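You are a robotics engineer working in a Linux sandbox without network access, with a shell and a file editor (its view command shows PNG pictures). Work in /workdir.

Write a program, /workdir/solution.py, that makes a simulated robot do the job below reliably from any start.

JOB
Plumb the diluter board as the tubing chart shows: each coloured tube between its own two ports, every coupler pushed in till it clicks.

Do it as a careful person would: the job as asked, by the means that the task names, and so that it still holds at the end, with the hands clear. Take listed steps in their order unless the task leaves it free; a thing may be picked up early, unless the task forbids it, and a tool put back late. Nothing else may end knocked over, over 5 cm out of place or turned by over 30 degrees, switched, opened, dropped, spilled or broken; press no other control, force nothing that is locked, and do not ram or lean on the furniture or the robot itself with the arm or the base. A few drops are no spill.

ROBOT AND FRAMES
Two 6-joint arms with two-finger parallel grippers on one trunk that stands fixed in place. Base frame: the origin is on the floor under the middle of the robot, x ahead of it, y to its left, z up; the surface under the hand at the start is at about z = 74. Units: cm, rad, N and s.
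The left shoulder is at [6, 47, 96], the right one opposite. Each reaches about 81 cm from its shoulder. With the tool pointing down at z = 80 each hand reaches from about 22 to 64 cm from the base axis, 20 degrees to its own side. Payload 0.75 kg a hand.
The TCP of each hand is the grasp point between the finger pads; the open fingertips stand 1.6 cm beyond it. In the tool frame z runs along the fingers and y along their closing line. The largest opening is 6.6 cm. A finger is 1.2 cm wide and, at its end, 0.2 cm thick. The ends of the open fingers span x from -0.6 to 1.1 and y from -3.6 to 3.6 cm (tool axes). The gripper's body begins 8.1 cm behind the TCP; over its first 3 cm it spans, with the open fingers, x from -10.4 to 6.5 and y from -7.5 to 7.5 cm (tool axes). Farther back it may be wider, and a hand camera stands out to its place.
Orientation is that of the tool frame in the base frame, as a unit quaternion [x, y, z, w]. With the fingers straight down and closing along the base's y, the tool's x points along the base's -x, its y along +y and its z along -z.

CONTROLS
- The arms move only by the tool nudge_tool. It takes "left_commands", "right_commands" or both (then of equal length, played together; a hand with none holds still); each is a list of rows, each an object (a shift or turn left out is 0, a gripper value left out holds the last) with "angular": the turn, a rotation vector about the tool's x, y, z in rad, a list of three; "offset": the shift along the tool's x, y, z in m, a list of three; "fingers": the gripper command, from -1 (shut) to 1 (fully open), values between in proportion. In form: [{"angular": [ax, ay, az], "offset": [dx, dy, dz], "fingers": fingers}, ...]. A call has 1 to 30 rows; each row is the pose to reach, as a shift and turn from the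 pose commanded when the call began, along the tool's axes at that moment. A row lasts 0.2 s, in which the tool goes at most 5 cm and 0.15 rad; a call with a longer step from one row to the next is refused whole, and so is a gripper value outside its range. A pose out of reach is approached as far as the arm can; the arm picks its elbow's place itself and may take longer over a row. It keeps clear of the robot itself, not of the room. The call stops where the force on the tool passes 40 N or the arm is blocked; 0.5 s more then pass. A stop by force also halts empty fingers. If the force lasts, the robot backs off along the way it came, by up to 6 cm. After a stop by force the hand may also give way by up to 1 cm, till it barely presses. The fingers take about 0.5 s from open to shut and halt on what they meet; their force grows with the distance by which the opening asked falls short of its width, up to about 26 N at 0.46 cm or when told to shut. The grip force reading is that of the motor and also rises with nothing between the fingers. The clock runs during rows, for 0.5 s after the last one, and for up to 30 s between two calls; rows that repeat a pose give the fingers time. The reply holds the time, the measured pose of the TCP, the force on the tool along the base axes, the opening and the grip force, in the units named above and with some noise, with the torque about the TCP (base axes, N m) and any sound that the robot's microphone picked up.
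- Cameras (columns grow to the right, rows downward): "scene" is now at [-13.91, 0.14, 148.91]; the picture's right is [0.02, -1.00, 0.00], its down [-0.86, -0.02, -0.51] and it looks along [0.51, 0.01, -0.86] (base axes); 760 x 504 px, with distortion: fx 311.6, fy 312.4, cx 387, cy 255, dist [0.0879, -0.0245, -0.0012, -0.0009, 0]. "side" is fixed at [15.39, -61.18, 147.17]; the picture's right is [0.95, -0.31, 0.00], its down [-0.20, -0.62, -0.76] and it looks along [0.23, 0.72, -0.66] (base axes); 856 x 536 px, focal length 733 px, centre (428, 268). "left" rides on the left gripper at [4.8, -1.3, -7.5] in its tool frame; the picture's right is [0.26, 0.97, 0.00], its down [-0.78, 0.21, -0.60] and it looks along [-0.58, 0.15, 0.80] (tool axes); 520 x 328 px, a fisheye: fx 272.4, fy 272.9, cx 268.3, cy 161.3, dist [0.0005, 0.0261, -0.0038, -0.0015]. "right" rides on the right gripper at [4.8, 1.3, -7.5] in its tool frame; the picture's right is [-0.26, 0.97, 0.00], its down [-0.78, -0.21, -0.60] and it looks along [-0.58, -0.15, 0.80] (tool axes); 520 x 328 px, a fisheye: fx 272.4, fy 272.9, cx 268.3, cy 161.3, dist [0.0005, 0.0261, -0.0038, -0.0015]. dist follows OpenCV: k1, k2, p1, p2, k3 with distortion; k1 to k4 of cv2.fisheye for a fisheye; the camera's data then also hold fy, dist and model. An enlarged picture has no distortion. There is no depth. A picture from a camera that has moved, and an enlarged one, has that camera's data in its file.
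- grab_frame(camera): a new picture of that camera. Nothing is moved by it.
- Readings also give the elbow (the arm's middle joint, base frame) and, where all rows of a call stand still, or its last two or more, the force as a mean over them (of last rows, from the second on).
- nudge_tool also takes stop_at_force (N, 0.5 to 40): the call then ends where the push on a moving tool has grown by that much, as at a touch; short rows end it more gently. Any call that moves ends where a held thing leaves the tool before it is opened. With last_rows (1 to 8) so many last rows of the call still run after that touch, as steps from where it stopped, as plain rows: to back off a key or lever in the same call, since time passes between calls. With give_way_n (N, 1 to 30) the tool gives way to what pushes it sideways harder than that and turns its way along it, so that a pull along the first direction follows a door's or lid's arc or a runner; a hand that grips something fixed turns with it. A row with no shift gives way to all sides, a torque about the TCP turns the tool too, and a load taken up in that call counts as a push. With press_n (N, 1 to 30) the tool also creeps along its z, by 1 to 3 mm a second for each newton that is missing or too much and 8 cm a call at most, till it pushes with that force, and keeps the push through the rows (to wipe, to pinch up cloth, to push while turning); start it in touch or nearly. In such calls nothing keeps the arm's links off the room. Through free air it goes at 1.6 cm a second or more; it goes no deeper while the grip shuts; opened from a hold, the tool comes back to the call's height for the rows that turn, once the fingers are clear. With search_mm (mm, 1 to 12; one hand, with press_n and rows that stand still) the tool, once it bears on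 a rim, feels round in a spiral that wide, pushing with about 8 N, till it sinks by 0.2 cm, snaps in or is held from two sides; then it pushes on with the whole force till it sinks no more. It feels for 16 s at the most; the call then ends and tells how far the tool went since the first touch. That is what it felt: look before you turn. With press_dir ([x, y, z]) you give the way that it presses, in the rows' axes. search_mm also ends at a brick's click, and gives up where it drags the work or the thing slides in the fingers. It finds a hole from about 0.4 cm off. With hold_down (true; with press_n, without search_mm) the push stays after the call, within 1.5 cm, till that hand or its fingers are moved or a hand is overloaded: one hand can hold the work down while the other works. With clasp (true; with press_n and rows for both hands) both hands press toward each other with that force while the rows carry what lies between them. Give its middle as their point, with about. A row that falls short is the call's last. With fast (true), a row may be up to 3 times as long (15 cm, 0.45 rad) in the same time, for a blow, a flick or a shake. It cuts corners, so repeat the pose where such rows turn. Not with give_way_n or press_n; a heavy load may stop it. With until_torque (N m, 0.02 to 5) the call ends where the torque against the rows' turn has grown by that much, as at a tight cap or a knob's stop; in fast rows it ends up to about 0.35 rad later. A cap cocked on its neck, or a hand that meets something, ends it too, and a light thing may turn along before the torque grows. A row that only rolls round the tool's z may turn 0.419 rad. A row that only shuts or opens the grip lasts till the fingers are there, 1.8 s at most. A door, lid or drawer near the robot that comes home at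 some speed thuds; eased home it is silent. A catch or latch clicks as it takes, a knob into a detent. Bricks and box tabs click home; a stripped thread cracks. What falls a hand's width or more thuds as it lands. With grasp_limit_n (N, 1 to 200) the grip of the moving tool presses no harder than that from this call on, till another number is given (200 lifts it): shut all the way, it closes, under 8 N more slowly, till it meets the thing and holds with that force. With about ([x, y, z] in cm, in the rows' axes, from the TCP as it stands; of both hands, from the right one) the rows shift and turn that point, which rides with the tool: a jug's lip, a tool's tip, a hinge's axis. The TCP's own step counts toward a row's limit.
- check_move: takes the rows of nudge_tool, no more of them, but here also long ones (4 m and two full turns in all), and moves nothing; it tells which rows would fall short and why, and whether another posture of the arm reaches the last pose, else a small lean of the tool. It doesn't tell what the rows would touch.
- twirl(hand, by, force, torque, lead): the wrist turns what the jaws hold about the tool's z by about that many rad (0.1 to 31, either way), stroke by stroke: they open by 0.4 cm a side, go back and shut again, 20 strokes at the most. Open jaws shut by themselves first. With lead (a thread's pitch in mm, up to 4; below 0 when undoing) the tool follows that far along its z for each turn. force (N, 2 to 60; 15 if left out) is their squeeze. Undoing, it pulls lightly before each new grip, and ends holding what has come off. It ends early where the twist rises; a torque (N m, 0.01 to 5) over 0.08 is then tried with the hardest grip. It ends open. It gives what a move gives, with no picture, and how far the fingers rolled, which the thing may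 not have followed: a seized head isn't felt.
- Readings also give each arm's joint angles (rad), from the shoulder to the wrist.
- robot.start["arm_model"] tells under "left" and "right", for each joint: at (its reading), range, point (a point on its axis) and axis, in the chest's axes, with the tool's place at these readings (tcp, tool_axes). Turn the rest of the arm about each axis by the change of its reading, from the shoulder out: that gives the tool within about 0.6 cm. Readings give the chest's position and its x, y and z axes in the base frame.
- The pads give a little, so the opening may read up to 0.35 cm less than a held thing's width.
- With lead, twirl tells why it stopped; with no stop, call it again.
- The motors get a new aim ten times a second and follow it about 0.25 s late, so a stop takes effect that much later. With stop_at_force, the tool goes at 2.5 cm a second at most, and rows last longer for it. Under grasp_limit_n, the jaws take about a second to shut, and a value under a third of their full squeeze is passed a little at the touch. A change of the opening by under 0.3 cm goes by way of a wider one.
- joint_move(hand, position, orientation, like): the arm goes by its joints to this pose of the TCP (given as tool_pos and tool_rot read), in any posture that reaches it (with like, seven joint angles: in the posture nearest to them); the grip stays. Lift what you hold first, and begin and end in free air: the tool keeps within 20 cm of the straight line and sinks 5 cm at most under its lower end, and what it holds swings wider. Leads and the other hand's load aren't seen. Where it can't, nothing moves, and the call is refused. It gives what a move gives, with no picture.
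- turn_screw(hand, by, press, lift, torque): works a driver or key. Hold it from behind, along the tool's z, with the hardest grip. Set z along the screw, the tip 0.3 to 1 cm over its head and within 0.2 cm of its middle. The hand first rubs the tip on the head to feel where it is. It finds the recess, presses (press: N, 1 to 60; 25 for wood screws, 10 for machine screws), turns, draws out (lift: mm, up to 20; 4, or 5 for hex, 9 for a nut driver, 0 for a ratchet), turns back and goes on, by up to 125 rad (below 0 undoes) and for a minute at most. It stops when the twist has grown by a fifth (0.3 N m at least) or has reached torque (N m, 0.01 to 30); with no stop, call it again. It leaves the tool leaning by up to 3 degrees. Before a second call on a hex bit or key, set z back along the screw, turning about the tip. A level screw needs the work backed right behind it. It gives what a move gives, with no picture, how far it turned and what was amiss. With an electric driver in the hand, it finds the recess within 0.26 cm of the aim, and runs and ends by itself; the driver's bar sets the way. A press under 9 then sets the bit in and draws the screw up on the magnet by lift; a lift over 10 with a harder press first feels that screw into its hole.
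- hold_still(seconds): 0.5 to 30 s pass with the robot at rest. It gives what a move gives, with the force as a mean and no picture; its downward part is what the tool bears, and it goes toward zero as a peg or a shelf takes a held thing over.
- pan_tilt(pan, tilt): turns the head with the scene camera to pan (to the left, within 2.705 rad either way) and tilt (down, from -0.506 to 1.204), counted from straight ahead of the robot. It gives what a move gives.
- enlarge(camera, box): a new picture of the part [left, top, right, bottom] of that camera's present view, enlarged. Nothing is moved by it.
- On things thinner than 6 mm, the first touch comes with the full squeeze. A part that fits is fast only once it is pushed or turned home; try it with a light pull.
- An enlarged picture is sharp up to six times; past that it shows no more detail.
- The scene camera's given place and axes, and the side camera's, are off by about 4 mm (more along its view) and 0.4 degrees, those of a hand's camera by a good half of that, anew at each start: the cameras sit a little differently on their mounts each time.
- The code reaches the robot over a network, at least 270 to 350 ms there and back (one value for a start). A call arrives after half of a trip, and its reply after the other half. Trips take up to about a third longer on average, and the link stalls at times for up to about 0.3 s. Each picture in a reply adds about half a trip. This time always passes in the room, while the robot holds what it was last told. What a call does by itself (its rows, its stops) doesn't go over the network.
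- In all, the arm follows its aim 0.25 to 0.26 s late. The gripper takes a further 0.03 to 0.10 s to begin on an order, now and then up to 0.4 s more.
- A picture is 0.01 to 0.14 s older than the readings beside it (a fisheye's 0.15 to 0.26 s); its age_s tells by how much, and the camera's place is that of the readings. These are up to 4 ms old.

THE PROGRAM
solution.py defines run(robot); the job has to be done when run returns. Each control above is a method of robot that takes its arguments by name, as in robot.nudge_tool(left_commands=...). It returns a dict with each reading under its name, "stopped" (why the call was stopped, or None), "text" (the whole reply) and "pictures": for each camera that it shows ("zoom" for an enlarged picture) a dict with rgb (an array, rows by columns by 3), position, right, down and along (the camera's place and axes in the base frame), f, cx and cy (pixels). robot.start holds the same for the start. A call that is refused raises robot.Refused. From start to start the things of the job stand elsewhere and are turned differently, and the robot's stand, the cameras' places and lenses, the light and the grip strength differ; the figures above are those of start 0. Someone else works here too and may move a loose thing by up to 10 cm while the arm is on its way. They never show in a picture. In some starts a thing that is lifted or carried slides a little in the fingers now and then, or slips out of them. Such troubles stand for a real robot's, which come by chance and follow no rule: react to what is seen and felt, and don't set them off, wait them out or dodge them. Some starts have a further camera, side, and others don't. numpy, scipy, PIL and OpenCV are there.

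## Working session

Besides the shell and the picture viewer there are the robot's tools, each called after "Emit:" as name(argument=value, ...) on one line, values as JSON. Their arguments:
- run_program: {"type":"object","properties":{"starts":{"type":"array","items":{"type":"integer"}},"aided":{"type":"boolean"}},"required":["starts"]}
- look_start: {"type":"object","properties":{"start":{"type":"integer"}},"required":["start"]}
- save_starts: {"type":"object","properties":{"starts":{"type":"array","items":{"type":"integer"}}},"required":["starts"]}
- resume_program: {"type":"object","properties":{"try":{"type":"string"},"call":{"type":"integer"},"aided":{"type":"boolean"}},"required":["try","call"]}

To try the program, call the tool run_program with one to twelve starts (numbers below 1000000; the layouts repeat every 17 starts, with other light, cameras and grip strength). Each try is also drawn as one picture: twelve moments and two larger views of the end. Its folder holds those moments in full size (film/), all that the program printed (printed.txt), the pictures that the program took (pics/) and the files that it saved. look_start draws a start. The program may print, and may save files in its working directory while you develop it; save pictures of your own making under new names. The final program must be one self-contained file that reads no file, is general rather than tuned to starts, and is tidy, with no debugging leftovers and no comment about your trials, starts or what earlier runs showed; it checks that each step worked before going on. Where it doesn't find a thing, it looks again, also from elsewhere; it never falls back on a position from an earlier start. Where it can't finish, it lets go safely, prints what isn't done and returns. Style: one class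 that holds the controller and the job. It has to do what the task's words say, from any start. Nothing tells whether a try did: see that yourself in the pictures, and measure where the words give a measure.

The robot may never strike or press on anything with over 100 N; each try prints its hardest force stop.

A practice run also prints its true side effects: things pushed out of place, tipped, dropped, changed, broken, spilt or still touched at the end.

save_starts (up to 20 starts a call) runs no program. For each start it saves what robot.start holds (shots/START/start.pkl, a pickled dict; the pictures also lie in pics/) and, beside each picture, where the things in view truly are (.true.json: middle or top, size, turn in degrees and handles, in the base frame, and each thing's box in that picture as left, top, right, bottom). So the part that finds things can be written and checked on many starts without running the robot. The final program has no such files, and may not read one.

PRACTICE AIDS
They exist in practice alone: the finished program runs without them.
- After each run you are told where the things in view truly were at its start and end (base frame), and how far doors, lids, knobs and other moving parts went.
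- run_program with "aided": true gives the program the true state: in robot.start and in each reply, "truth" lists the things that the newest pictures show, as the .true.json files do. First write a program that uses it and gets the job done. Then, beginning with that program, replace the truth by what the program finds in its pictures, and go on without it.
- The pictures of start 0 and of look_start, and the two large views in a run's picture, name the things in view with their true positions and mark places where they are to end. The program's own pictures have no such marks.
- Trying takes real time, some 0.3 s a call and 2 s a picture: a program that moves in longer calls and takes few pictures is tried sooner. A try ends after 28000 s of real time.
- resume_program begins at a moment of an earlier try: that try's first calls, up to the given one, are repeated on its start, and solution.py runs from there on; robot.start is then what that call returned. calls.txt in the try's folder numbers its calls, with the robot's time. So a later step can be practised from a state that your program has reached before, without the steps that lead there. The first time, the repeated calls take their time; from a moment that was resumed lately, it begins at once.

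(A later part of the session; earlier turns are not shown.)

Emit:
run_program(starts=[0,1,3,4,6,7,10,13], aided=true)

```text
start 0: the program ran to its end; ended at 876 s after 407 calls; force stops 0; side effects: none; picture: runs/020_start0/film.png
truly, at the start (base frame, cm): black tube middle [24.9, 11.6, 74.3]; black coupler middle [25.8, 30.6, 74.7], turned -3.0 degrees; black coupler middle [23.7, -7.3, 74.7], turned -3.0 degrees; blue tube middle [28.3, 4.3, 74.3]; blue coupler middle [27.8, 19.3, 74.7], turned 1.0 degrees; blue coupler middle [28.6, -10.7, 74.7], turned 1.0 degrees; green tube middle [32.4, 15.4, 74.4]; green coupler middle [34.0, 28.8, 74.7], turned -7.0 degrees; green coupler middle [30.6, 2.0, 74.7], turned -7.0 degrees; red tube middle [38.2, -5.2, 74.4]; red coupler middle [35.9, 7.1, 74.7], turned 10.0 degrees; red coupler middle [40.4, -17.5, 74.7], turned 10.0 degrees; yellow tube middle [40.1, 10.0, 74.4]; yellow coupler middle [39.7, 22.5, 74.7], turned 1.0 degrees; yellow coupler middle [40.3, -2.5, 74.7], turned 1.0 degrees
truly, at the end (base frame, cm): black tube middle [50.7, -2.4, 87.2]; black coupler middle [46.6, 8.5, 78.7], turned -55.0 degrees; black coupler middle [54.2, -13.0, 78.7], turned -154.0 degrees; blue tube middle [55.1, 18.2, 86.4]; blue coupler middle [54.2, 25.0, 78.7], turned -64.0 degrees; blue coupler middle [55.8, 12.0, 78.7], turned -171.0 degrees; green tube middle [51.8, 0.9, 85.8]; green coupler middle [46.6, 2.1, 78.7], turned -67.0 degrees; green coupler middle [55.8, 0.0, 78.7], turned -136.0 degrees; red tube middle [47.2, 20.9, 85.5]; red coupler middle [47.8, 25.0, 78.7], turned -89.0 degrees; red coupler middle [46.6, 18.0, 78.7], turned -127.0 degrees; yellow tube middle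 [47.5, -10.0, 85.5]; yellow coupler middle [46.6, -6.0, 78.7], turned -9.0 degrees; yellow coupler middle [47.8, -13.0, 78.7], turned -107.0 degrees; thumb nut middle [41.7, -47.8, 82.8], turned -90.0 degrees
All ten couplers clicked home.
t=874 calls=407 pics=125

start 1: the program ran to its end; ended at 1151 s after 489 calls; force stops 0; side effects: none; picture: runs/020_start1/film.png
truly, at the start (base frame, cm): black tube middle [30.9, -5.6, 74.3]; black coupler middle [29.5, 13.4, 74.7], turned 4.0 degrees; black coupler middle [31.9, -24.6, 74.7], turned 4.0 degrees; blue tube middle [33.0, -1.4, 74.3]; blue coupler middle [33.2, 13.6, 74.7], turned -1.0 degrees; blue coupler middle [32.6, -16.4, 74.7], turned -1.0 degrees; green tube middle [37.0, 5.9, 74.4]; green coupler middle [37.4, 19.4, 74.7], turned -2.0 degrees; green coupler middle [36.4, -7.6, 74.7], turned -2.0 degrees; red tube middle [38.4, -6.3, 74.4]; red coupler middle [39.1, 6.2, 74.7], turned -4.0 degrees; red coupler middle [37.5, -18.7, 74.7], turned -4.0 degrees; yellow tube middle [43.5, 11.2, 74.4]; yellow coupler middle [44.5, 23.6, 74.7], turned -5.0 degrees; yellow coupler middle [42.5, -1.3, 74.7], turned -5.0 degrees
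truly, at the end (base frame, cm): black tube middle [55.8, -6.9, 87.3]; black coupler middle [51.6, 3.5, 78.7], turned 5.0 degrees; black coupler middle [59.2, -18.0, 78.7], turned -88.0 degrees; blue tube middle [59.3, 12.7, 86.2]; blue coupler middle [60.8, 7.0, 78.7], turned -45.0 degrees; blue coupler middle [59.2, 20.0, 78.7], turned 171.0 degrees; green tube middle [56.9, -3.9, 85.8]; green coupler middle [51.6, -3.0, 78.7], turned -53.0 degrees; green coupler middle [60.8, -5.0, 78.7], turned -133.0 degrees; red tube middle [52.8, 16.0, 85.4]; red coupler middle [52.8, 20.0, 78.7], turned -37.0 degrees; red coupler middle [51.6, 13.0, 78.7], turned -123.0 degrees; yellow tube middle [52.4, -13.9, 85.5]; yellow coupler middle [51.6, -11.0, 78.7], turned 26.0 degrees; yellow coupler middle [52.8, -18.0, 78.7], turned -97.0 degrees; thumb nut middle [46.7, -52.8, 82.8], turned -90.0 degrees
All ten couplers clicked home.
t=1149 calls=489 pics=149

start 3: the program ran to its end; ended at 850 s after 363 calls; force stops 0; side effects: none; picture: runs/020_start3/film.png
truly, at the start (base frame, cm): black tube middle [28.6, 7.2, 74.3]; black coupler middle [28.1, 26.2, 74.7], turned 1.0 degrees; black coupler middle [28.7, -11.8, 74.7], turned 1.0 degrees; blue tube middle [32.4, -4.2, 74.3]; blue coupler middle [33.8, 10.8, 74.7], turned -6.0 degrees; blue coupler middle [30.8, -19.1, 74.7], turned -6.0 degrees; green tube middle [38.1, 10.2, 74.4]; green coupler middle [38.8, 23.6, 74.7], turned -4.0 degrees; green coupler middle [37.2, -3.3, 74.7], turned -4.0 degrees; red tube middle [43.8, -13.6, 74.4]; red coupler middle [42.3, -1.2, 74.7], turned 9.0 degrees; red coupler middle [43.7, -26.1, 74.7], turned -4.0 degrees; yellow tube middle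 [40.6, -2.6, 74.4]; yellow coupler middle [43.8, 9.5, 74.7], turned -15.0 degrees; yellow coupler middle [37.3, -14.6, 74.7], turned -15.0 degrees
truly, at the end (base frame, cm): black tube middle [55.6, -6.9, 87.2]; black coupler middle [51.6, 3.5, 78.7], turned 76.0 degrees; black coupler middle [59.2, -18.0, 78.7], turned -89.0 degrees; blue tube middle [60.2, 13.1, 86.4]; blue coupler middle [59.2, 20.0, 78.7], turned -43.0 degrees; blue coupler middle [60.8, 7.0, 78.7], turned -172.0 degrees; green tube middle [56.8, -4.0, 85.8]; green coupler middle [51.6, -3.0, 78.7], turned -53.0 degrees; green coupler middle [60.8, -5.0, 78.7], turned -130.0 degrees; red tube middle [52.4, 16.0, 85.5]; red coupler middle [52.8, 20.0, 78.7], turned -64.0 degrees; red coupler middle [51.6, 13.0, 78.7], turned -91.0 degrees; yellow tube middle [52.3, -14.0, 85.5]; yellow coupler middle [51.6, -11.0, 78.7], turned -5.0 degrees; yellow coupler middle [52.8, -18.0, 78.7], turned -67.0 degrees; thumb nut middle [46.7, -52.8, 82.8], turned -90.0 degrees
All ten couplers clicked home.
t=848 calls=363 pics=115

start 4: the program ran to its end; ended at 1922 s after 747 calls; force stops 3, the hardest at 40 N; side effects: none; picture: runs/020_start4/film.png
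truly, at the start (base frame, cm): black tube middle [23.4, -1.1, 74.3]; black coupler middle [23.7, 17.9, 74.7], turned -1.0 degrees; black coupler middle [22.8, -20.1, 74.7], turned -1.0 degrees; blue tube middle [29.0, -3.4, 74.3]; blue coupler middle [27.3, 11.5, 74.7], turned 6.0 degrees; blue coupler middle [30.5, -18.4, 74.7], turned 6.0 degrees; green tube middle [30.2, 5.9, 74.4]; green coupler middle [28.0, 19.2, 74.7], turned 9.0 degrees; green coupler middle [32.1, -7.5, 74.7], turned 9.0 degrees; red tube middle [36.5, -5.4, 74.4]; red coupler middle [35.4, 7.1, 74.7], turned 5.0 degrees; red coupler middle [37.5, -17.8, 74.7], turned 5.0 degrees; yellow tube middle [40.1, 8.3, 74.4]; yellow coupler middle [41.4, 20.8, 74.7], turned -7.0 degrees; yellow coupler middle [38.6, -4.1, 74.7], turned -7.0 degrees; tubing chart middle [70.1, -10.0, 87.3], turned -90.0 degrees
truly, at the end (base frame, cm): black tube middle [50.8, -7.3, 87.2]; black coupler middle [46.6, 3.5, 78.7], turned 32.0 degrees; black coupler middle [54.2, -18.0, 78.7], turned 174.0 degrees; blue tube middle [55.1, 13.1, 86.4]; blue coupler middle [54.2, 20.0, 78.7], turned -58.0 degrees; blue coupler middle [55.8, 7.0, 78.7], turned -173.0 degrees; green tube middle [52.0, -4.6, 85.7]; green coupler middle [55.8, -5.0, 78.7], turned -25.0 degrees; green coupler middle [46.6, -3.0, 78.7], turned -71.0 degrees; red tube middle [47.0, 14.3, 84.0]; red coupler middle [47.8, 20.0, 78.7], turned 178.0 degrees; red coupler middle [46.6, 13.0, 78.7], turned -75.0 degrees; yellow tube middle [47.5, -13.9, 85.5]; yellow coupler middle [46.6, -10.9, 78.7], turned -18.0 degrees; yellow coupler middle [47.8, -18.0, 78.7], turned -59.0 degrees; thumb nut middle [41.7, -52.8, 82.8], turned -90.0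 degrees
All ten couplers clicked home.
t=1920 calls=747 pics=226

start 6: the program ran to its end; ended at 1191 s after 518 calls; force stops 0; side effects: none; picture: runs/020_start6/film.png
truly, at the start (base frame, cm): black tube middle [22.7, -1.5, 74.3]; black coupler middle [22.3, 17.4, 74.7], turned 1.0 degrees; black coupler middle [22.8, -20.6, 74.7], turned 1.0 degrees; blue tube middle [28.1, 1.5, 74.3]; blue coupler middle [26.2, 16.4, 74.7], turned 6.0 degrees; blue coupler middle [29.6, -13.4, 74.7], turned 6.0 degrees; green tube middle [32.4, 15.4, 74.4]; green coupler middle [33.3, 28.8, 74.7], turned -4.0 degrees; green coupler middle [31.3, 1.9, 74.7], turned -4.0 degrees; red tube middle [36.6, 0.4, 74.4]; red coupler middle [36.4, 12.9, 74.7], turned 0.0 degrees; red coupler middle [36.6, -12.1, 74.7], turned 0.0 degrees; yellow tube middle [39.0, 16.2, 74.4]; yellow coupler middle [39.5, 28.7, 74.7], turned -2.0 degrees; yellow coupler middle [38.4, 3.7, 74.7], turned -2.0 degrees; crusted mirror middle [52.5, -35.0, 76.0], turned -90.0 degrees
truly, at the end (base frame, cm): black tube middle [50.8, -1.9, 87.2]; black coupler middle [46.6, 8.5, 78.7], turned 58.0 degrees; black coupler middle [54.2, -13.0, 78.7], turned -75.0 degrees; blue tube middle [55.0, 18.2, 86.4]; blue coupler middle [54.2, 25.0, 78.7], turned -68.0 degrees; blue coupler middle [55.7, 12.0, 78.7], turned -147.0 degrees; green tube middle [51.6, 1.1, 85.9]; green coupler middle [46.6, 2.1, 78.7], turned -60.0 degrees; green coupler middle [55.8, 0.0, 78.7], turned -100.0 degrees; red tube middle [46.2, 25.2, 82.7]; red coupler middle [44.9, 34.0, 75.9], turned -4.0 degrees; red coupler middle [46.6, 18.0, 78.7], turned -117.0 degrees; yellow tube middle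 [47.2, -8.9, 85.4]; yellow coupler middle [46.6, -6.0, 78.7], turned -10.0 degrees; yellow coupler middle [47.8, -13.0, 78.7], turned -45.0 degrees; thumb nut middle [41.7, -47.8, 82.8], turned -90.0 degrees
Not plugged in: splitter B
t=1190 calls=518 pics=166

start 7: the program ran to its end; ended at 915 s after 399 calls; force stops 0; side effects: none; picture: runs/020_start7/film.png
truly, at the start (base frame, cm): black tube middle [24.9, -0.2, 74.3]; black coupler middle [24.9, 18.8, 74.7], turned -1.0 degrees; black coupler middle [24.5, -19.2, 74.7], turned -1.0 degrees; blue tube middle [40.2, -12.6, 74.3]; blue coupler middle [41.3, 2.3, 74.7], turned -6.0 degrees; blue coupler middle [39.1, -27.6, 74.7], turned -4.0 degrees; green tube middle [34.5, 11.6, 74.6]; green coupler middle [39.1, 24.3, 74.7], turned -22.0 degrees; green coupler middle [29.3, -0.9, 74.7], turned 159.0 degrees; red tube middle [35.2, -9.5, 74.4]; red coupler middle [35.8, 3.0, 74.7], turned -3.0 degrees; red coupler middle [34.5, -22.0, 74.7], turned -3.0 degrees; yellow tube middle [34.9, 11.7, 74.4]; yellow coupler middle [31.7, 23.8, 74.7], turned 15.0 degrees; yellow coupler middle [37.9, -0.4, 74.7], turned 14.0 degrees; crusted mirror middle [52.5, -40.0, 76.0], turned -90.0 degrees
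truly, at the end (base frame, cm): black tube middle [51.0, -6.9, 87.2]; black coupler middle [46.6, 3.5, 78.7], turned 57.0 degrees; black coupler middle [54.2, -18.0, 78.7], turned -115.0 degrees; blue tube middle [54.7, 13.2, 86.3]; blue coupler middle [54.2, 20.0, 78.7], turned 37.0 degrees; blue coupler middle [55.7, 7.0, 78.7], turned 80.0 degrees; green tube middle [51.1, -4.5, 85.8]; green coupler middle [46.6, -3.0, 78.7], turned 28.0 degrees; green coupler middle [55.8, -5.0, 78.7], turned 166.0 degrees; red tube middle [47.3, 16.0, 85.5]; red coupler middle [47.8, 20.0, 78.7], turned -74.0 degrees; red coupler middle [46.6, 13.0, 78.7], turned -112.0 degrees; yellow tube middle [47.7, -14.8, 85.5]; yellow coupler middle [46.6, -11.0, 78.7], turned -6.0 degrees; yellow coupler middle [47.8, -18.0, 78.7], turned -110.0 degrees; thumb nut middle [41.7, -52.8, 82.8], turned -90.0 degrees
All ten couplers clicked home.
t=914 calls=399 pics=126

start 10: the program ran to its end; ended at 2215 s after 624 calls; force stops 1, the hardest at 40 N; side effects: none; picture: runs/020_start10/film.png
truly, at the start (base frame, cm): black tube middle [28.1, -2.3, 74.3]; black coupler middle [28.2, 16.7, 74.7], turned -1.0 degrees; black coupler middle [27.7, -21.3, 74.7], turned -1.0 degrees; blue tube middle [32.4, 2.4, 74.3]; blue coupler middle [32.6, 17.4, 74.7], turned -1.0 degrees; blue coupler middle [32.0, -12.6, 74.7], turned -1.0 degrees; green tube middle [39.5, 10.6, 74.4]; green coupler middle [41.3, 24.0, 74.7], turned -8.0 degrees; green coupler middle [37.4, -2.7, 74.7], turned -8.0 degrees; red tube middle [40.2, -7.5, 74.4]; red coupler middle [40.6, 4.9, 74.7], turned -2.0 degrees; red coupler middle [39.7, -20.0, 74.7], turned -2.0 degrees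; yellow tube middle [44.6, 2.7, 74.4]; yellow coupler middle [44.7, 15.2, 74.7], turned 0.0 degrees; yellow coupler middle [44.5, -9.8, 74.7], turned 0.0 degrees
truly, at the end (base frame, cm): black tube middle [55.5, -7.0, 87.3]; black coupler middle [51.6, 3.5, 78.7], turned -9.0 degrees; black coupler middle [59.2, -18.0, 78.7], turned -92.0 degrees; blue tube middle [58.5, 12.8, 83.6]; blue coupler middle [59.2, 20.0, 78.7], turned -55.0 degrees; blue coupler middle [60.8, 7.0, 78.7], turned 165.0 degrees; green tube middle [50.1, 5.2, 83.2]; green coupler middle [47.1, 13.7, 76.1], turned -62.0 degrees; green coupler middle [51.6, -3.0, 78.7], turned -51.0 degrees; red tube middle [52.6, 16.0, 85.5]; red coupler middle [52.8, 20.0, 78.7], turned -65.0 degrees; red coupler middle [51.6, 13.0, 78.7], turned -139.0 degrees; yellow tube middle [52.5, -14.0, 85.5]; yellow coupler middle [51.6, -11.0, 78.7], turned 6.0 degrees; yellow coupler middle [52.8, -18.0, 78.7], turned -74.0 degrees; thumb nut middle [46.7, -52.8, 82.8], turned -90.0 degrees
Not plugged in: filter out
t=2214 calls=624 pics=185

start 13: the program ran to its end; ended at 880 s after 407 calls; force stops 0; side effects: none; picture: runs/020_start13/film.png
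truly, at the start (base frame, cm): black tube middle [29.0, -18.6, 74.3]; black coupler middle [23.9, -0.3, 74.7], turned 14.0 degrees; black coupler middle [34.1, -36.9, 74.7], turned 15.0 degrees; blue tube middle [28.8, -15.6, 74.6]; blue coupler middle [29.7, -0.7, 74.7], turned 1.0 degrees; blue coupler middle [25.6, -30.2, 74.7], turned -22.0 degrees; green tube middle [32.4, 1.4, 74.4]; green coupler middle [32.5, 14.9, 74.7], turned 1.0 degrees; green coupler middle [31.3, -12.0, 74.7], turned -5.0 degrees; red tube middle [34.2, -9.0, 74.4]; red coupler middle [34.5, 3.5, 74.7], turned -1.0 degrees; red coupler middle [33.2, -21.5, 74.7], turned -6.0 degrees; yellow tube middle [40.7, -10.4, 74.4]; yellow coupler middle [40.3, 2.1, 74.7], turned 1.0 degrees; yellow coupler middle [40.8, -22.9, 74.7], turned 1.0 degrees; crusted mirror middle [52.5, -50.0, 76.0], turned -90.0 degrees
truly, at the end (base frame, cm): black tube middle [50.7, -16.9, 87.2]; black coupler middle [46.6, -6.5, 78.7], turned 33.0 degrees; black coupler middle [54.2, -28.0, 78.7], turned -70.0 degrees; blue tube middle [55.2, 3.8, 86.4]; blue coupler middle [54.2, 10.0, 78.7], turned 39.0 degrees; blue coupler middle [55.8, -3.0, 78.7], turned -79.0 degrees; green tube middle [51.4, -14.1, 85.9]; green coupler middle [46.6, -13.0, 78.7], turned -51.0 degrees; green coupler middle [55.8, -15.1, 78.7], turned -99.0 degrees; red tube middle [47.5, 6.0, 85.5]; red coupler middle [47.8, 10.0, 78.7], turned -61.0 degrees; red coupler middle [46.6, 3.0, 78.7], turned -140.0 degrees; yellow tube middle [47.4, -24.0, 85.5]; yellow coupler middle [46.6, -21.0, 78.7], turned -14.0 degrees; yellow coupler middle [47.8, -28.0, 78.7], turned -71.0 degrees; thumb nut middle [41.7, -62.8, 82.8], turned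 -90.0 degrees
All ten couplers clicked home.
t=878 calls=407 pics=129
```

```bash
cd /workdir; python dev/s.py 020 | cut -c1-260
```

```text
===== 020_start0
44 #19 blue 7.4 l a52 -23,13>splitter A h-90: L H [snap]
125 #58 blue 1.3 l a52 -11,3>filter in h10: L H [snap]
180 #85 green 5.1 l a52 -17,23>valve in h-90: L H [snap]
231 #109 green 3.1 r a52 -13,-20>filter out h80: [DROP at 4,-8,83 19/19] DELIVER-FAIL
266 #124 green 12.9 r a52 1,-22>-18,-15 h40: putdown
321 #146 green 5.8 r a52 -13,-19>filter out h80: L H [snap]
385 #178 black 5.8 l a52 -25,25>capillary out h-80: L H [snap]
442 #204 black 1.0 r a52 -24,-17>mixer A h70: L H [snap]
500 #231 yellow 11.5 l a52 -11,16>valve out h-30: L H [snap]
573 #260 yellow 0.4 r a52 -3,-29>mixer B h90: L L L H [snap]
681 #321 red 5.1 l a90 -15,1>-19,18 h103: putdown
744 #344 red 1.9 l a52 -18,18>splitter B h-110: L H [snap]
817 #378 red 0.5 l a52 -12,5>capillary in h30: L H [snap]
874.4 END 10 seated
===== 020_start1
47 #19 blue 5.4 l a52 -23,13>splitter A h-70: [DROP at 3,21,83 43/43] DELIVER-FAIL
100 #40 blue 8.6 l a52 8,25>filter in h-70: L H [snap]
172 #72 blue 7.2 r a52 -10,-10>-14,-1 h20: putdown
212 #87 blue 2.4 l a52 -15,-2>splitter A h10: L H [snap]
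276 #116 green 6.6 l a52 -19,18>valve in h-80: L H [snap]
327 #139 green 3.4 r a52 -9,-22>filter out h70: [DROP at 4,-8,83 20/20] DELIVER-FAIL
365 #154 green 15.2 r a52 2,-23>-18,-16 h40: putdown
412 #170 green 6.0 r a52 -9,-21>filter out h70: L H [snap]
483 #205 black 2.0 r a52 -24,-26>mixer A h70: L H [snap]
553 #236 black 2.6 l a52 -18,-1>capillary out h-10: [DROP at -14,1,81 12/23] DELIVER-FAIL
596 #256 black 1.2 l a52 -15,5>capillary out h-80: PICK-FAIL
626 #267 black 3.6 l a52 -15,5>capillary out h-80: putdown
665 #282 black 1.9 l a52 -16,-2>capillary out h-80: L H [snap]
730 #313 yellow 6.3 r a115 -13,-3>-15,-31 h86: putdown
783 #327 yellow 2.0 r a52 -15,-31>mixer B h90: [DROP at -22,-27,80 14/40] DELIVER-FAIL
817 #342 yellow 4.5 r a52 -25,-30>mixer B h60: L H [snap]
874 #368 yellow 1.8 r a52 -9,-3>valve out h-10: L H [snap]
938 #401 red 5.4 l a115 -17,5>-15,22 h-96: putdown
991 #415 red 2.2 l a52 -14,22>splitter B h-90: [DROP at -12,22,79 12/42] DELIVER-FAIL
1035 #436 red 4.8 l a52 -11,23>splitter B h-120: L H [snap]
1097 #463 red 0.9 l a52 -9,3>capillary in h10: L H [snap]
1148.6 END 10 seated
===== 020_start3
49 #21 blue 7.3 l a52 -22,10>splitter A h-70: L H [snap]
117 #51 blue 3.0 l a52 -12,10>filter in h0: L H [snap]
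169 #76 green 6.1 l a52 -17,23>valve in h-80: L H [snap]
228 #104 green 3.5 r a52 -12,-19>filter out h70: L H [snap]
298 #139 black 4.3 r a52 -28,-13>mixer A h70: L H [snap]
353 #164 black 9.2 l a52 -14,2>capillary out h-80: PICK-FAIL
377 #172 black 9.9 r a52 -14,2>-16,-3 h-40: putdown
413 #186 black 1.1 l a52 -18,-0>capillary out h-80: L H [snap]
477 #213 yellow 4.7 r a90 -19,-16>-15,-31 h-92: putdown
540 #226 yellow 1.6 r a52 -15,-31>mixer B h90: L H [snap]
602 #255 yellow 0.4 r a52 -12,-10>valve out h-10: L H [snap]
652 #279 red 8.1 l a115 -13,-3>-15,22 h-87: putdown
705 #293 red 3.3 l a52 -15,22>splitter B h-90: L H [snap]
763 #320 red 1.3 l a52 -8,3>capillary in h10: [DROP at -8,5,80 9/25] DELIVER-FAIL
797 #335 red 3.4 l a52 -9,2>capillary in h40: L H [snap]
848.5 END 10 seated
===== 020_start4
44 #19 blue 9.7 l a70 -24,10>-23,22 h93: putdown
94 #32 blue 2.7 l a52 -22,22>splitter A h-80: L H [snap]
166 #65 blue 2.7 l a52 -12,4>filter in h10: L H [snap]
254 #110 green 7.8 l a52 -24,18>valve in h-90: putdown
344 #136 green 5.5 r a52 -23,-26>valve in h90: L H [snap]
410 #167 green 8.9 l a52 -10,11>-21,2 h-20: putdown
453 #183 green 14.0 l a52 -10,14>-22,-4 h-0: putdown
496 #199 green 14.3 l a52 -10,14>filter out h-70: L H [snap]
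560 #228 black 7.5 r a90 -28,-21>-15,-31 h-74: putdown
614 #246 black 1.9 r a52 -15,-31>mixer A h80: [DROP at -2,-24,81 36/49] DELIVER-FAIL
656 #263 black 14.3 r a52 -21,2>capillary out h10: L H [snap]
745 #305 black 4.9 r a52 -1,-25>mixer A h50: NOT-SEEN
775 #314 black 5.1 r a52 -0,-25>mixer A h50: L L H [snap]
852 #354 red 4.9 l a90 -16,6>-23,22 h105: putdown
907 #369 red 1.9 l a52 -18,22>splitter B h-100: L L L H [snap] [UNSEATED {'splitter B'}]
1024 #431 yellow 7.4 r a115 -12,-5>-19,-31 h78: putdown
1083 #447 yellow 2.8 r a52 -18,-30>mixer B h100: L H [snap]
1170 #489 yellow 0.8 r a52 -9,-3>valve out h-20: L H [snap]
1238 #524 red 10.8 l a90 -2,13>-23,22 h110: NOT-SEEN
1269 #530 red 6.5 l a52 -5,12>-23,22 h108: putdown
1343 #546 red 9.2 l a52 -5,12>splitter B h0: putdown [stopped in row 9 (left hand): the force on the tool passed its limit a]
1431 #572 red 16.8 l a52 -5,12>-23,22 h113: putdown [stopped in row 12 (left hand): the force on the tool passed its limit ]
1533 #599 red 21.8 l a52 -5,12>-23,22 h113: putdown [stopped in row 12 (left hand): the force on the tool passed its limit ]
1638 #630 red 26.8 l a52 -5,12>-23,22 h112: putdown [pop]
1747 #665 red 5.2 l a52 -22,21>splitter B h-100: L H [snap]
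1817 #698 red 0.7 l a52 -23,17>capillary in h10: [DROP at -11,13,82 27/36] DELIVER-FAIL
1862 #716 red 1.6 l a52 -21,19>capillary in h-10: L H [snap]
1920.2 END 10 seated
===== 020_start6
45 #19 blue 3.3 l a52 -25,11>splitter A h-90: L H [snap]
102 #45 blue 1.1 l a52 -12,5>filter in h10: [DROP at -2,6,81 19/27] DELIVER-FAIL
141 #61 blue 7.3 l a52 -7,-1>filter in h10: L H [snap]
210 #94 green 4.7 l a52 -18,23>valve in h-90: [DROP at -20,11,79 9/26] DELIVER-FAIL
243 #109 green 7.3 l a52 -20,12>valve in h-90: L L H [snap]
334 #156 green 3.4 r a52 -10,-22>filter out h80: L H [snap]
411 #195 black 8.8 r a90 -28,-26>-15,-31 h-71: [right hand out of reach, approached as far as the arm can: row 3 (row ] [right hand out of reach, approached as far as the arm can: row 4 (row ] putdown
474 #216 black 4.5 r a52 -14,-31>mixer A h80: L H [snap]
563 #259 black 0.9 l a52 -19,-2>capillary out h-10: L H [snap]
618 #284 red 7.8 l a52 -14,-18>capillary in h40: L H [snap] SEARCH
750 #336 red NOPLAN: NOT-SEEN SEARCH
796 #353 red NOPLAN: NOT-SEEN
796 #354 yellow 9.8 r a115 -12,-2>-15,-31 h86: putdown
863 #378 yellow 3.2 r a52 -15,-30>mixer B h100: [DROP at -3,-21,83 26/26] DELIVER-FAIL
901 #394 yellow 19.5 r a115 0,-25>-19,-31 h70: L L H [snap]
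995 #437 yellow 1.6 l a52 -11,-3>valve out h-20: L H [snap] SEARCH
1098 #482 red NOPLAN: NOT-SEEN SEARCH
1144 #499 red NOPLAN: NOT-SEEN SEARCH
1190 #517 red NOPLAN: NOT-SEEN
1189.8 END 9 seated
===== 020_start7
48 #21 blue 10.2 r a52 -12,-28>filter in h70: [DROP at -3,-11,81 28/50] DELIVER-FAIL
97 #39 blue 12.6 r a70 2,-15>-23,-13 h-116: putdown
157 #57 blue 11.0 l a52 -12,14>splitter A h-90: L H [snap]
228 #83 blue 2.7 l a52 -11,3>filter in h10: L H [snap]
285 #109 green 6.3 l a52 -12,23>valve in h-90: L L H [snap]
351 #143 green 2.0 r a52 -9,-21>filter out h80: L H [snap]
407 #171 black 3.6 r a52 -26,-20>mixer A h80: [DROP at 3,-21,83 46/46] DELIVER-FAIL
463 #195 black 9.2 r a52 7,-27>mixer A h110: L L H [snap]
556 #240 black 0.5 l a52 -13,5>capillary out h-80: L H [snap]
632 #278 yellow 10.8 l a52 -19,22>valve out h-30: L H [snap]
702 #305 yellow 0.4 r a52 1,-28>mixer B h100: L H [snap]
759 #333 red 5.7 l a90 -15,2>-19,22 h95: putdown
811 #348 red 1.9 l a52 -18,22>splitter B h-110: L H [snap]
863 #372 red 0.8 l a52 -9,3>capillary in h20: L H [snap]
913.6 END 10 seated
===== 020_start10
47 #19 blue 4.5 l a52 -23,16>splitter A h-80: L H [snap]
125 #55 blue 3.9 l a52 -11,4>filter in h-0: L H [snap]
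196 #90 green 6.5 l a52 -14,23>valve in h-80: [DROP at -5,-2,83 48/48] DELIVER-FAIL
241 #107 green 31.9 l a115 -1,5>-19,22 h-69: [left hand out of reach, approached as far as the arm can: row 5 (row 5] putdown
294 #127 green 13.3 l a52 -17,22>valve in h-20: PICK-FAIL
327 #136 green 15.8 l a52 -17,22>valve in h-20: PICK-FAIL
360 #145 green 18.3 l a52 -17,22>valve in h-20: PICK-FAIL [left hand out of reach, approached as far as the arm can: row 4 (row 4]
400 #158 green 20.0 l a52 -17,22>valve in h-20: [stopped in row 6 (left hand): the force on the tool passed its limit a] PICK-FAIL [left hand out of reach, approached as far as the arm can: row 3 (row 3]
437 #170 black 2.1 r a52 -28,-22>mixer A h70: L H [snap]
492 #194 black 1.3 l a52 -18,-0>capillary out h-80: [DROP at -6,2,83 41/41] DELIVER-FAIL
564 #223 black 2.6 l a52 -10,7>capillary out h-80: putdown
622 #248 black 0.9 l a52 -14,1>capillary out h-10: NOT-SEEN
646 #255 black 0.9 l a52 -14,1>capillary out h-10: NOT-SEEN
696 #268 black 0.9 l a52 -14,1>capillary out h-10: L H [snap]
762 #299 yellow 5.9 r a90 -12,-11>-19,-31 h-102: putdown
842 #317 yellow 3.5 r a52 -18,-31>mixer B h90: L H [snap]
896 #341 yellow 1.9 r a52 -9,-3>valve out h-10: L H [snap]
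950 #368 red 8.6 l a90 -15,4>-23,22 h101: putdown
1014 #390 red 2.2 l a52 -22,23>splitter B h-90: L H [snap]
1090 #427 red 1.6 l a52 -9,3>capillary in h10: L H [snap]
1144 #455 green 14.9 r a52 -11,-17>valve in h10: L H [snap]
1216 #482 green 39.0 l a52 -9,13>-22,-4 h-0: NOT-SEEN
1331 #497 green 38.3 l a52 -9,13>-22,-4 h-0: NOT-SEEN
1442 #512 green 38.6 l a52 -9,13>-22,-4 h-0: NOT-SEEN
1556 #529 green 38.6 l a52 -9,13>-22,-4 h-0: NOT-SEEN
1672 #546 green 38.6 l a52 -9,13>-22,-4 h-0: NOT-SEEN
1782 #564 green 39.0 l a52 -9,13>-22,-4 h-0: NOT-SEEN
1886 #579 green 39.0 l a52 -9,13>-22,-4 h-0: NOT-SEEN
1996 #594 green 38.5 l a52 -9,13>-22,-4 h-0: NOT-SEEN
2106 #609 green 38.7 l a52 -9,13>-22,-4 h-0: NOT-SEEN
2214.2 END 9 seated
===== 020_start13
46 #20 blue 6.6 r a52 -25,-21>filter in h90: L H [snap]
102 #47 blue 0.7 l a52 -12,19>splitter A h-70: L H [snap]
163 #77 green 9.4 l a52 -18,24>valve in h-80: L H [snap]
236 #107 green 1.2 r a52 -9,-22>filter out h80: L H [snap]
311 #147 black 1.8 r a52 -17,-28>mixer A h90: L H [snap]
379 #180 black 0.8 r a52 -17,-5>capillary out h0: PICK-FAIL
408 #193 black 0.9 r a52 -21,-2>capillary out h0: [DROP at -12,1,81 23/35] DELIVER-FAIL
453 #213 black 2.8 r a52 -16,4>capillary out h-30: L H [snap]
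514 #243 red 7.5 l a90 -16,12>-23,22 h100: putdown
584 #269 red 4.0 l a52 -23,23>splitter B h-100: L H [snap]
640 #295 red 2.1 r a52 -9,4>capillary in h20: L H [snap]
695 #322 yellow 7.8 r a70 -10,-14>-19,-25 h-106: putdown
764 #350 yellow 2.3 r a52 -23,-19>mixer B h90: L H [snap]
817 #375 yellow 0.9 r a52 -9,-3>valve out h-30: L H [snap]
878.5 END 10 seated
```

```bash
cd /workdir; wc -l src/*.py; cat dev/build.sh; cat src/a_geom.py
```

```text
  188 src/a_geom.py
  464 src/b_vision.py
  156 src/c_plan.py
  833 src/d_job.py
 1641 total
#!/bin/bash
# build.sh [extra]  -> dev build;  build.sh final -> clean build
cd /workdir
if [ "$1" = final ]; then cat src/*.py > solution.py; else cat src/*.py dev/tail.py $1 > solution.py; fi
python -m py_compile solution.py && wc -l solution.py
"""Plumb the diluter board as its tubing chart shows.

Lengths are in cm and angles in rad. A pose is a 4 x 4 matrix in the base frame. A coupler is
a pair (centre, axis), its axis pointing from the tube to the steel stem.
"""
import contextlib
import functools
import itertools

import cv2
import numpy as np
from scipy.optimize import linear_sum_assignment
from scipy.spatial import cKDTree
from scipy.spatial.distance import cdist
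from scipy.spatial.transform import Rotation

UP = np.array([0.0, 0.0, 1.0])
SIDE = {"left": 1, "right": -1}
TABLE_Z = 74.0

# The board, in its own frame (x away from the robot, y to the left, z as in the base frame).
PORTS = {
    "splitter A": (3.2, 19.0), "splitter B": (-3.2, 19.0),
    "filter in": (4.8, 6.0), "filter out": (4.8, -6.0),
    "capillary in": (-4.4, 12.0), "capillary out": (-4.4, 2.5),
    "valve in": (-4.4, -4.0), "valve out": (-4.4, -12.0),
    "mixer A": (3.2, -19.0), "mixer B": (-3.2, -19.0),
}
PORT_XY = np.array(list(PORTS.values()))
PLATE_X, PLATE_Y, PLATE_Z, PORT_Z = 8.5, 22.5, 75.1, 78.1
RING_RADIUS, RING_HEIGHT, HOLE_RIM = 0.83, 0.04, 0.41


# ---------------------------------------------------------------- geometry

def unit(vector):
    vector = np.asarray(vector, float)
    return vector / np.linalg.norm(vector, axis=-1, keepdims=True)


def distance(a, b):
    return float(np.linalg.norm(np.subtract(a, b)))


def angle_between(a, b):
    return float(np.arccos(np.clip(unit(a) @ unit(b), -1, 1)))


def level(heading):
    return np.array([np.cos(heading), np.sin(heading), 0.0])


def heading_of(vector):
    return float(np.arctan2(vector[1], vector[0]))


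def wrapped(angle):
    return (angle + np.pi) % (2 * np.pi) - np.pi


def turn(rotvec):
    return cv2.Rodrigues(np.asarray(rotvec, float))[0]


def rotvec_of(pose):
    return Rotation.from_matrix(pose[:3, :3]).as_rotvec()


def axes(z, x):
    """The rotation with this z axis whose x axis is nearest to x."""
    z = unit(z)
    x = unit(x - z * np.dot(x, z))
    return np.column_stack([x, np.cross(z, x), z])


def pose_of(position, rotation):
    pose = np.eye(4)
    pose[:3, :3], pose[:3, 3] = rotation, position
    return pose


def shifted(pose, shift):
    return pose_of(pose[:3, 3] + shift, pose[:3, :3])


def inverse(pose):
    return pose_of(-pose[:3, :3].T @ pose[:3, 3], pose[:3, :3].T)


def carry(pose, points):
    return np.asarray(points, float) @ pose[:3, :3].T + pose[:3, 3]


def straight(start, end, stride=3.0, swing=0.1):
    """Evenly spaced poses from start (left out) to end."""
    shift, spin = end[:3, 3] - start[:3, 3], rotvec_of(inverse(start) @ end)
    count = int(max(np.linalg.norm(shift) / stride, np.linalg.norm(spin) / swing)) + 1
    return [pose_of(start[:3, 3] + shift * part, start[:3, :3] @ turn(spin * part))
            for part in np.arange(1, count + 1) / count]


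# ---------------------------------------------------------------- the arms

UPPER_ARM, FOREARM, HAND = np.hypot(30, 6), 30.0, 20.0
ELBOW_OFFSET = np.arctan2(6, 30)
FLANGE = np.array([[0.0, 0, 1], [0, 1, 0], [-1, 0, 0]])
JOINTS_LOW = np.array([-2.9, -1.7, 0.15, -2.85, 0.25, -2.9])
JOINTS_HIGH = np.array([2.9, 1.17, 2.95, 2.85, 2.1, 2.9])
STIFFNESS = np.array([8e3, 21e3, 16e3, 13e3, 17e3, 2e3])        # N cm per rad
PLAY = np.array([0.002, 0.013, 0.006, 0.006, 0.004, 0.002])     # each joint's lag from friction
MOST_TRIM = np.array([0.015, 0.012, 0.015, 0.02, 0.015, 0.03])


def shoulder(hand):
    return np.array([6.0, 47.0 * SIDE[hand], 96.0])


def tool_at(hand, joints):
    """Forward kinematics."""
    sign = -SIDE[hand]
    swivel = turn([0, 0, sign * joints[0]])
    elbow = shoulder(hand) + swivel @ turn([0, joints[1] + ELBOW_OFFSET, 0]) @ UP * UPPER_ARM
    forearm = swivel @ turn([0, joints[1] + joints[2] - np.pi / 2, 0])
    flange = (forearm @ turn([sign * joints[3], 0, 0]) @ turn([0, joints[4], 0])
              @ turn([sign * joints[5], 0, 0]))
    return pose_of(elbow + forearm[:, 0] * FOREARM + flange[:, 0] * HAND, flange @ FLANGE)


def joints_for(hand, pose):
    """Inverse kinematics, elbow up and wrist unflipped; beyond reach the arm is stretched."""
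    sign = -SIDE[hand]
    wrist = pose[:3, 3] - pose[:3, 2] * HAND - shoulder(hand)
    span = np.linalg.norm(wrist)
    swivel, rise = heading_of(wrist), np.arcsin(wrist[2] / span)
    difference = UPPER_ARM ** 2 - FOREARM ** 2
    upper = rise + np.arccos(np.clip((span ** 2 + difference) / (2 * UPPER_ARM * span), -1, 1))
    fore = np.arccos(np.clip((span ** 2 - difference) / (2 * FOREARM * span), -1, 1)) - rise
    lift = np.pi / 2 - upper - ELBOW_OFFSET
    rest = (turn([0, 0, swivel]) @ turn([0, fore, 0])).T @ pose[:3, :3] @ FLANGE.T
    return np.array([sign * swivel, lift, fore + np.pi / 2 - lift,
                     sign * np.arctan2(rest[1, 0], -rest[2, 0]),
                     np.arccos(np.clip(rest[0, 0], -1, 1)),
                     sign * np.arctan2(rest[0, 1], rest[0, 2])])


def sag(hand, joints):
    """How far each joint gives under the arm's weight."""
    reach = distance(tool_at(hand, joints)[:2, 3], shoulder(hand)[:2])
    return np.array([0, 0.00047 * (reach - 9), 0.0063, 0, 0, 0])


def yielding(hand, joints, point, forces):
    """How far the soft joints must be led to make a point of the tool bear with these forces."""
    levers = [carry(tool_at(hand, joints + nudge), point) - carry(tool_at(hand, joints), point)
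              for nudge in np.eye(6) * 1e-4]
    return np.asarray(forces) @ np.transpose(levers) * 1e4 / STIFFNESS


# ---------------------------------------------------------------- cameras

def camera_pose(picture):
    left, _, right = np.linalg.svd(
        np.column_stack([picture["right"], picture["down"], picture["along"]]))
    return pose_of(picture["position"], left @ right)


def project(picture, points):
    """Pixels of base-frame points, as the picture would show them without distortion."""
    local = carry(picture["view"], points)
    depth = np.maximum(local[..., 2:], 0.1)
    return local[..., :2] / depth * picture["f"] + [picture["cx"], picture["cy"]]


def sight(picture, pixels):
    """Unit directions, in the base frame, in which the camera sees these pixels."""
    flat = (np.asarray(pixels, float) - [picture["cx"], picture["cy"]]) / picture["f"]
    local = np.concatenate([flat, np.ones_like(flat[..., :1])], axis=-1)
    return unit(local @ picture["view"][:3, :3])


def at_height(picture, pixels, z):
    rays = sight(picture, pixels)
    return picture["eye"] + rays * (z - picture["eye"][2]) / rays[..., 2:]


def sample(image, pixels):
    return cv2.remap(image, pixels.astype(np.float32), None, cv2.INTER_LINEAR,
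                     borderMode=cv2.BORDER_REPLICATE)
```

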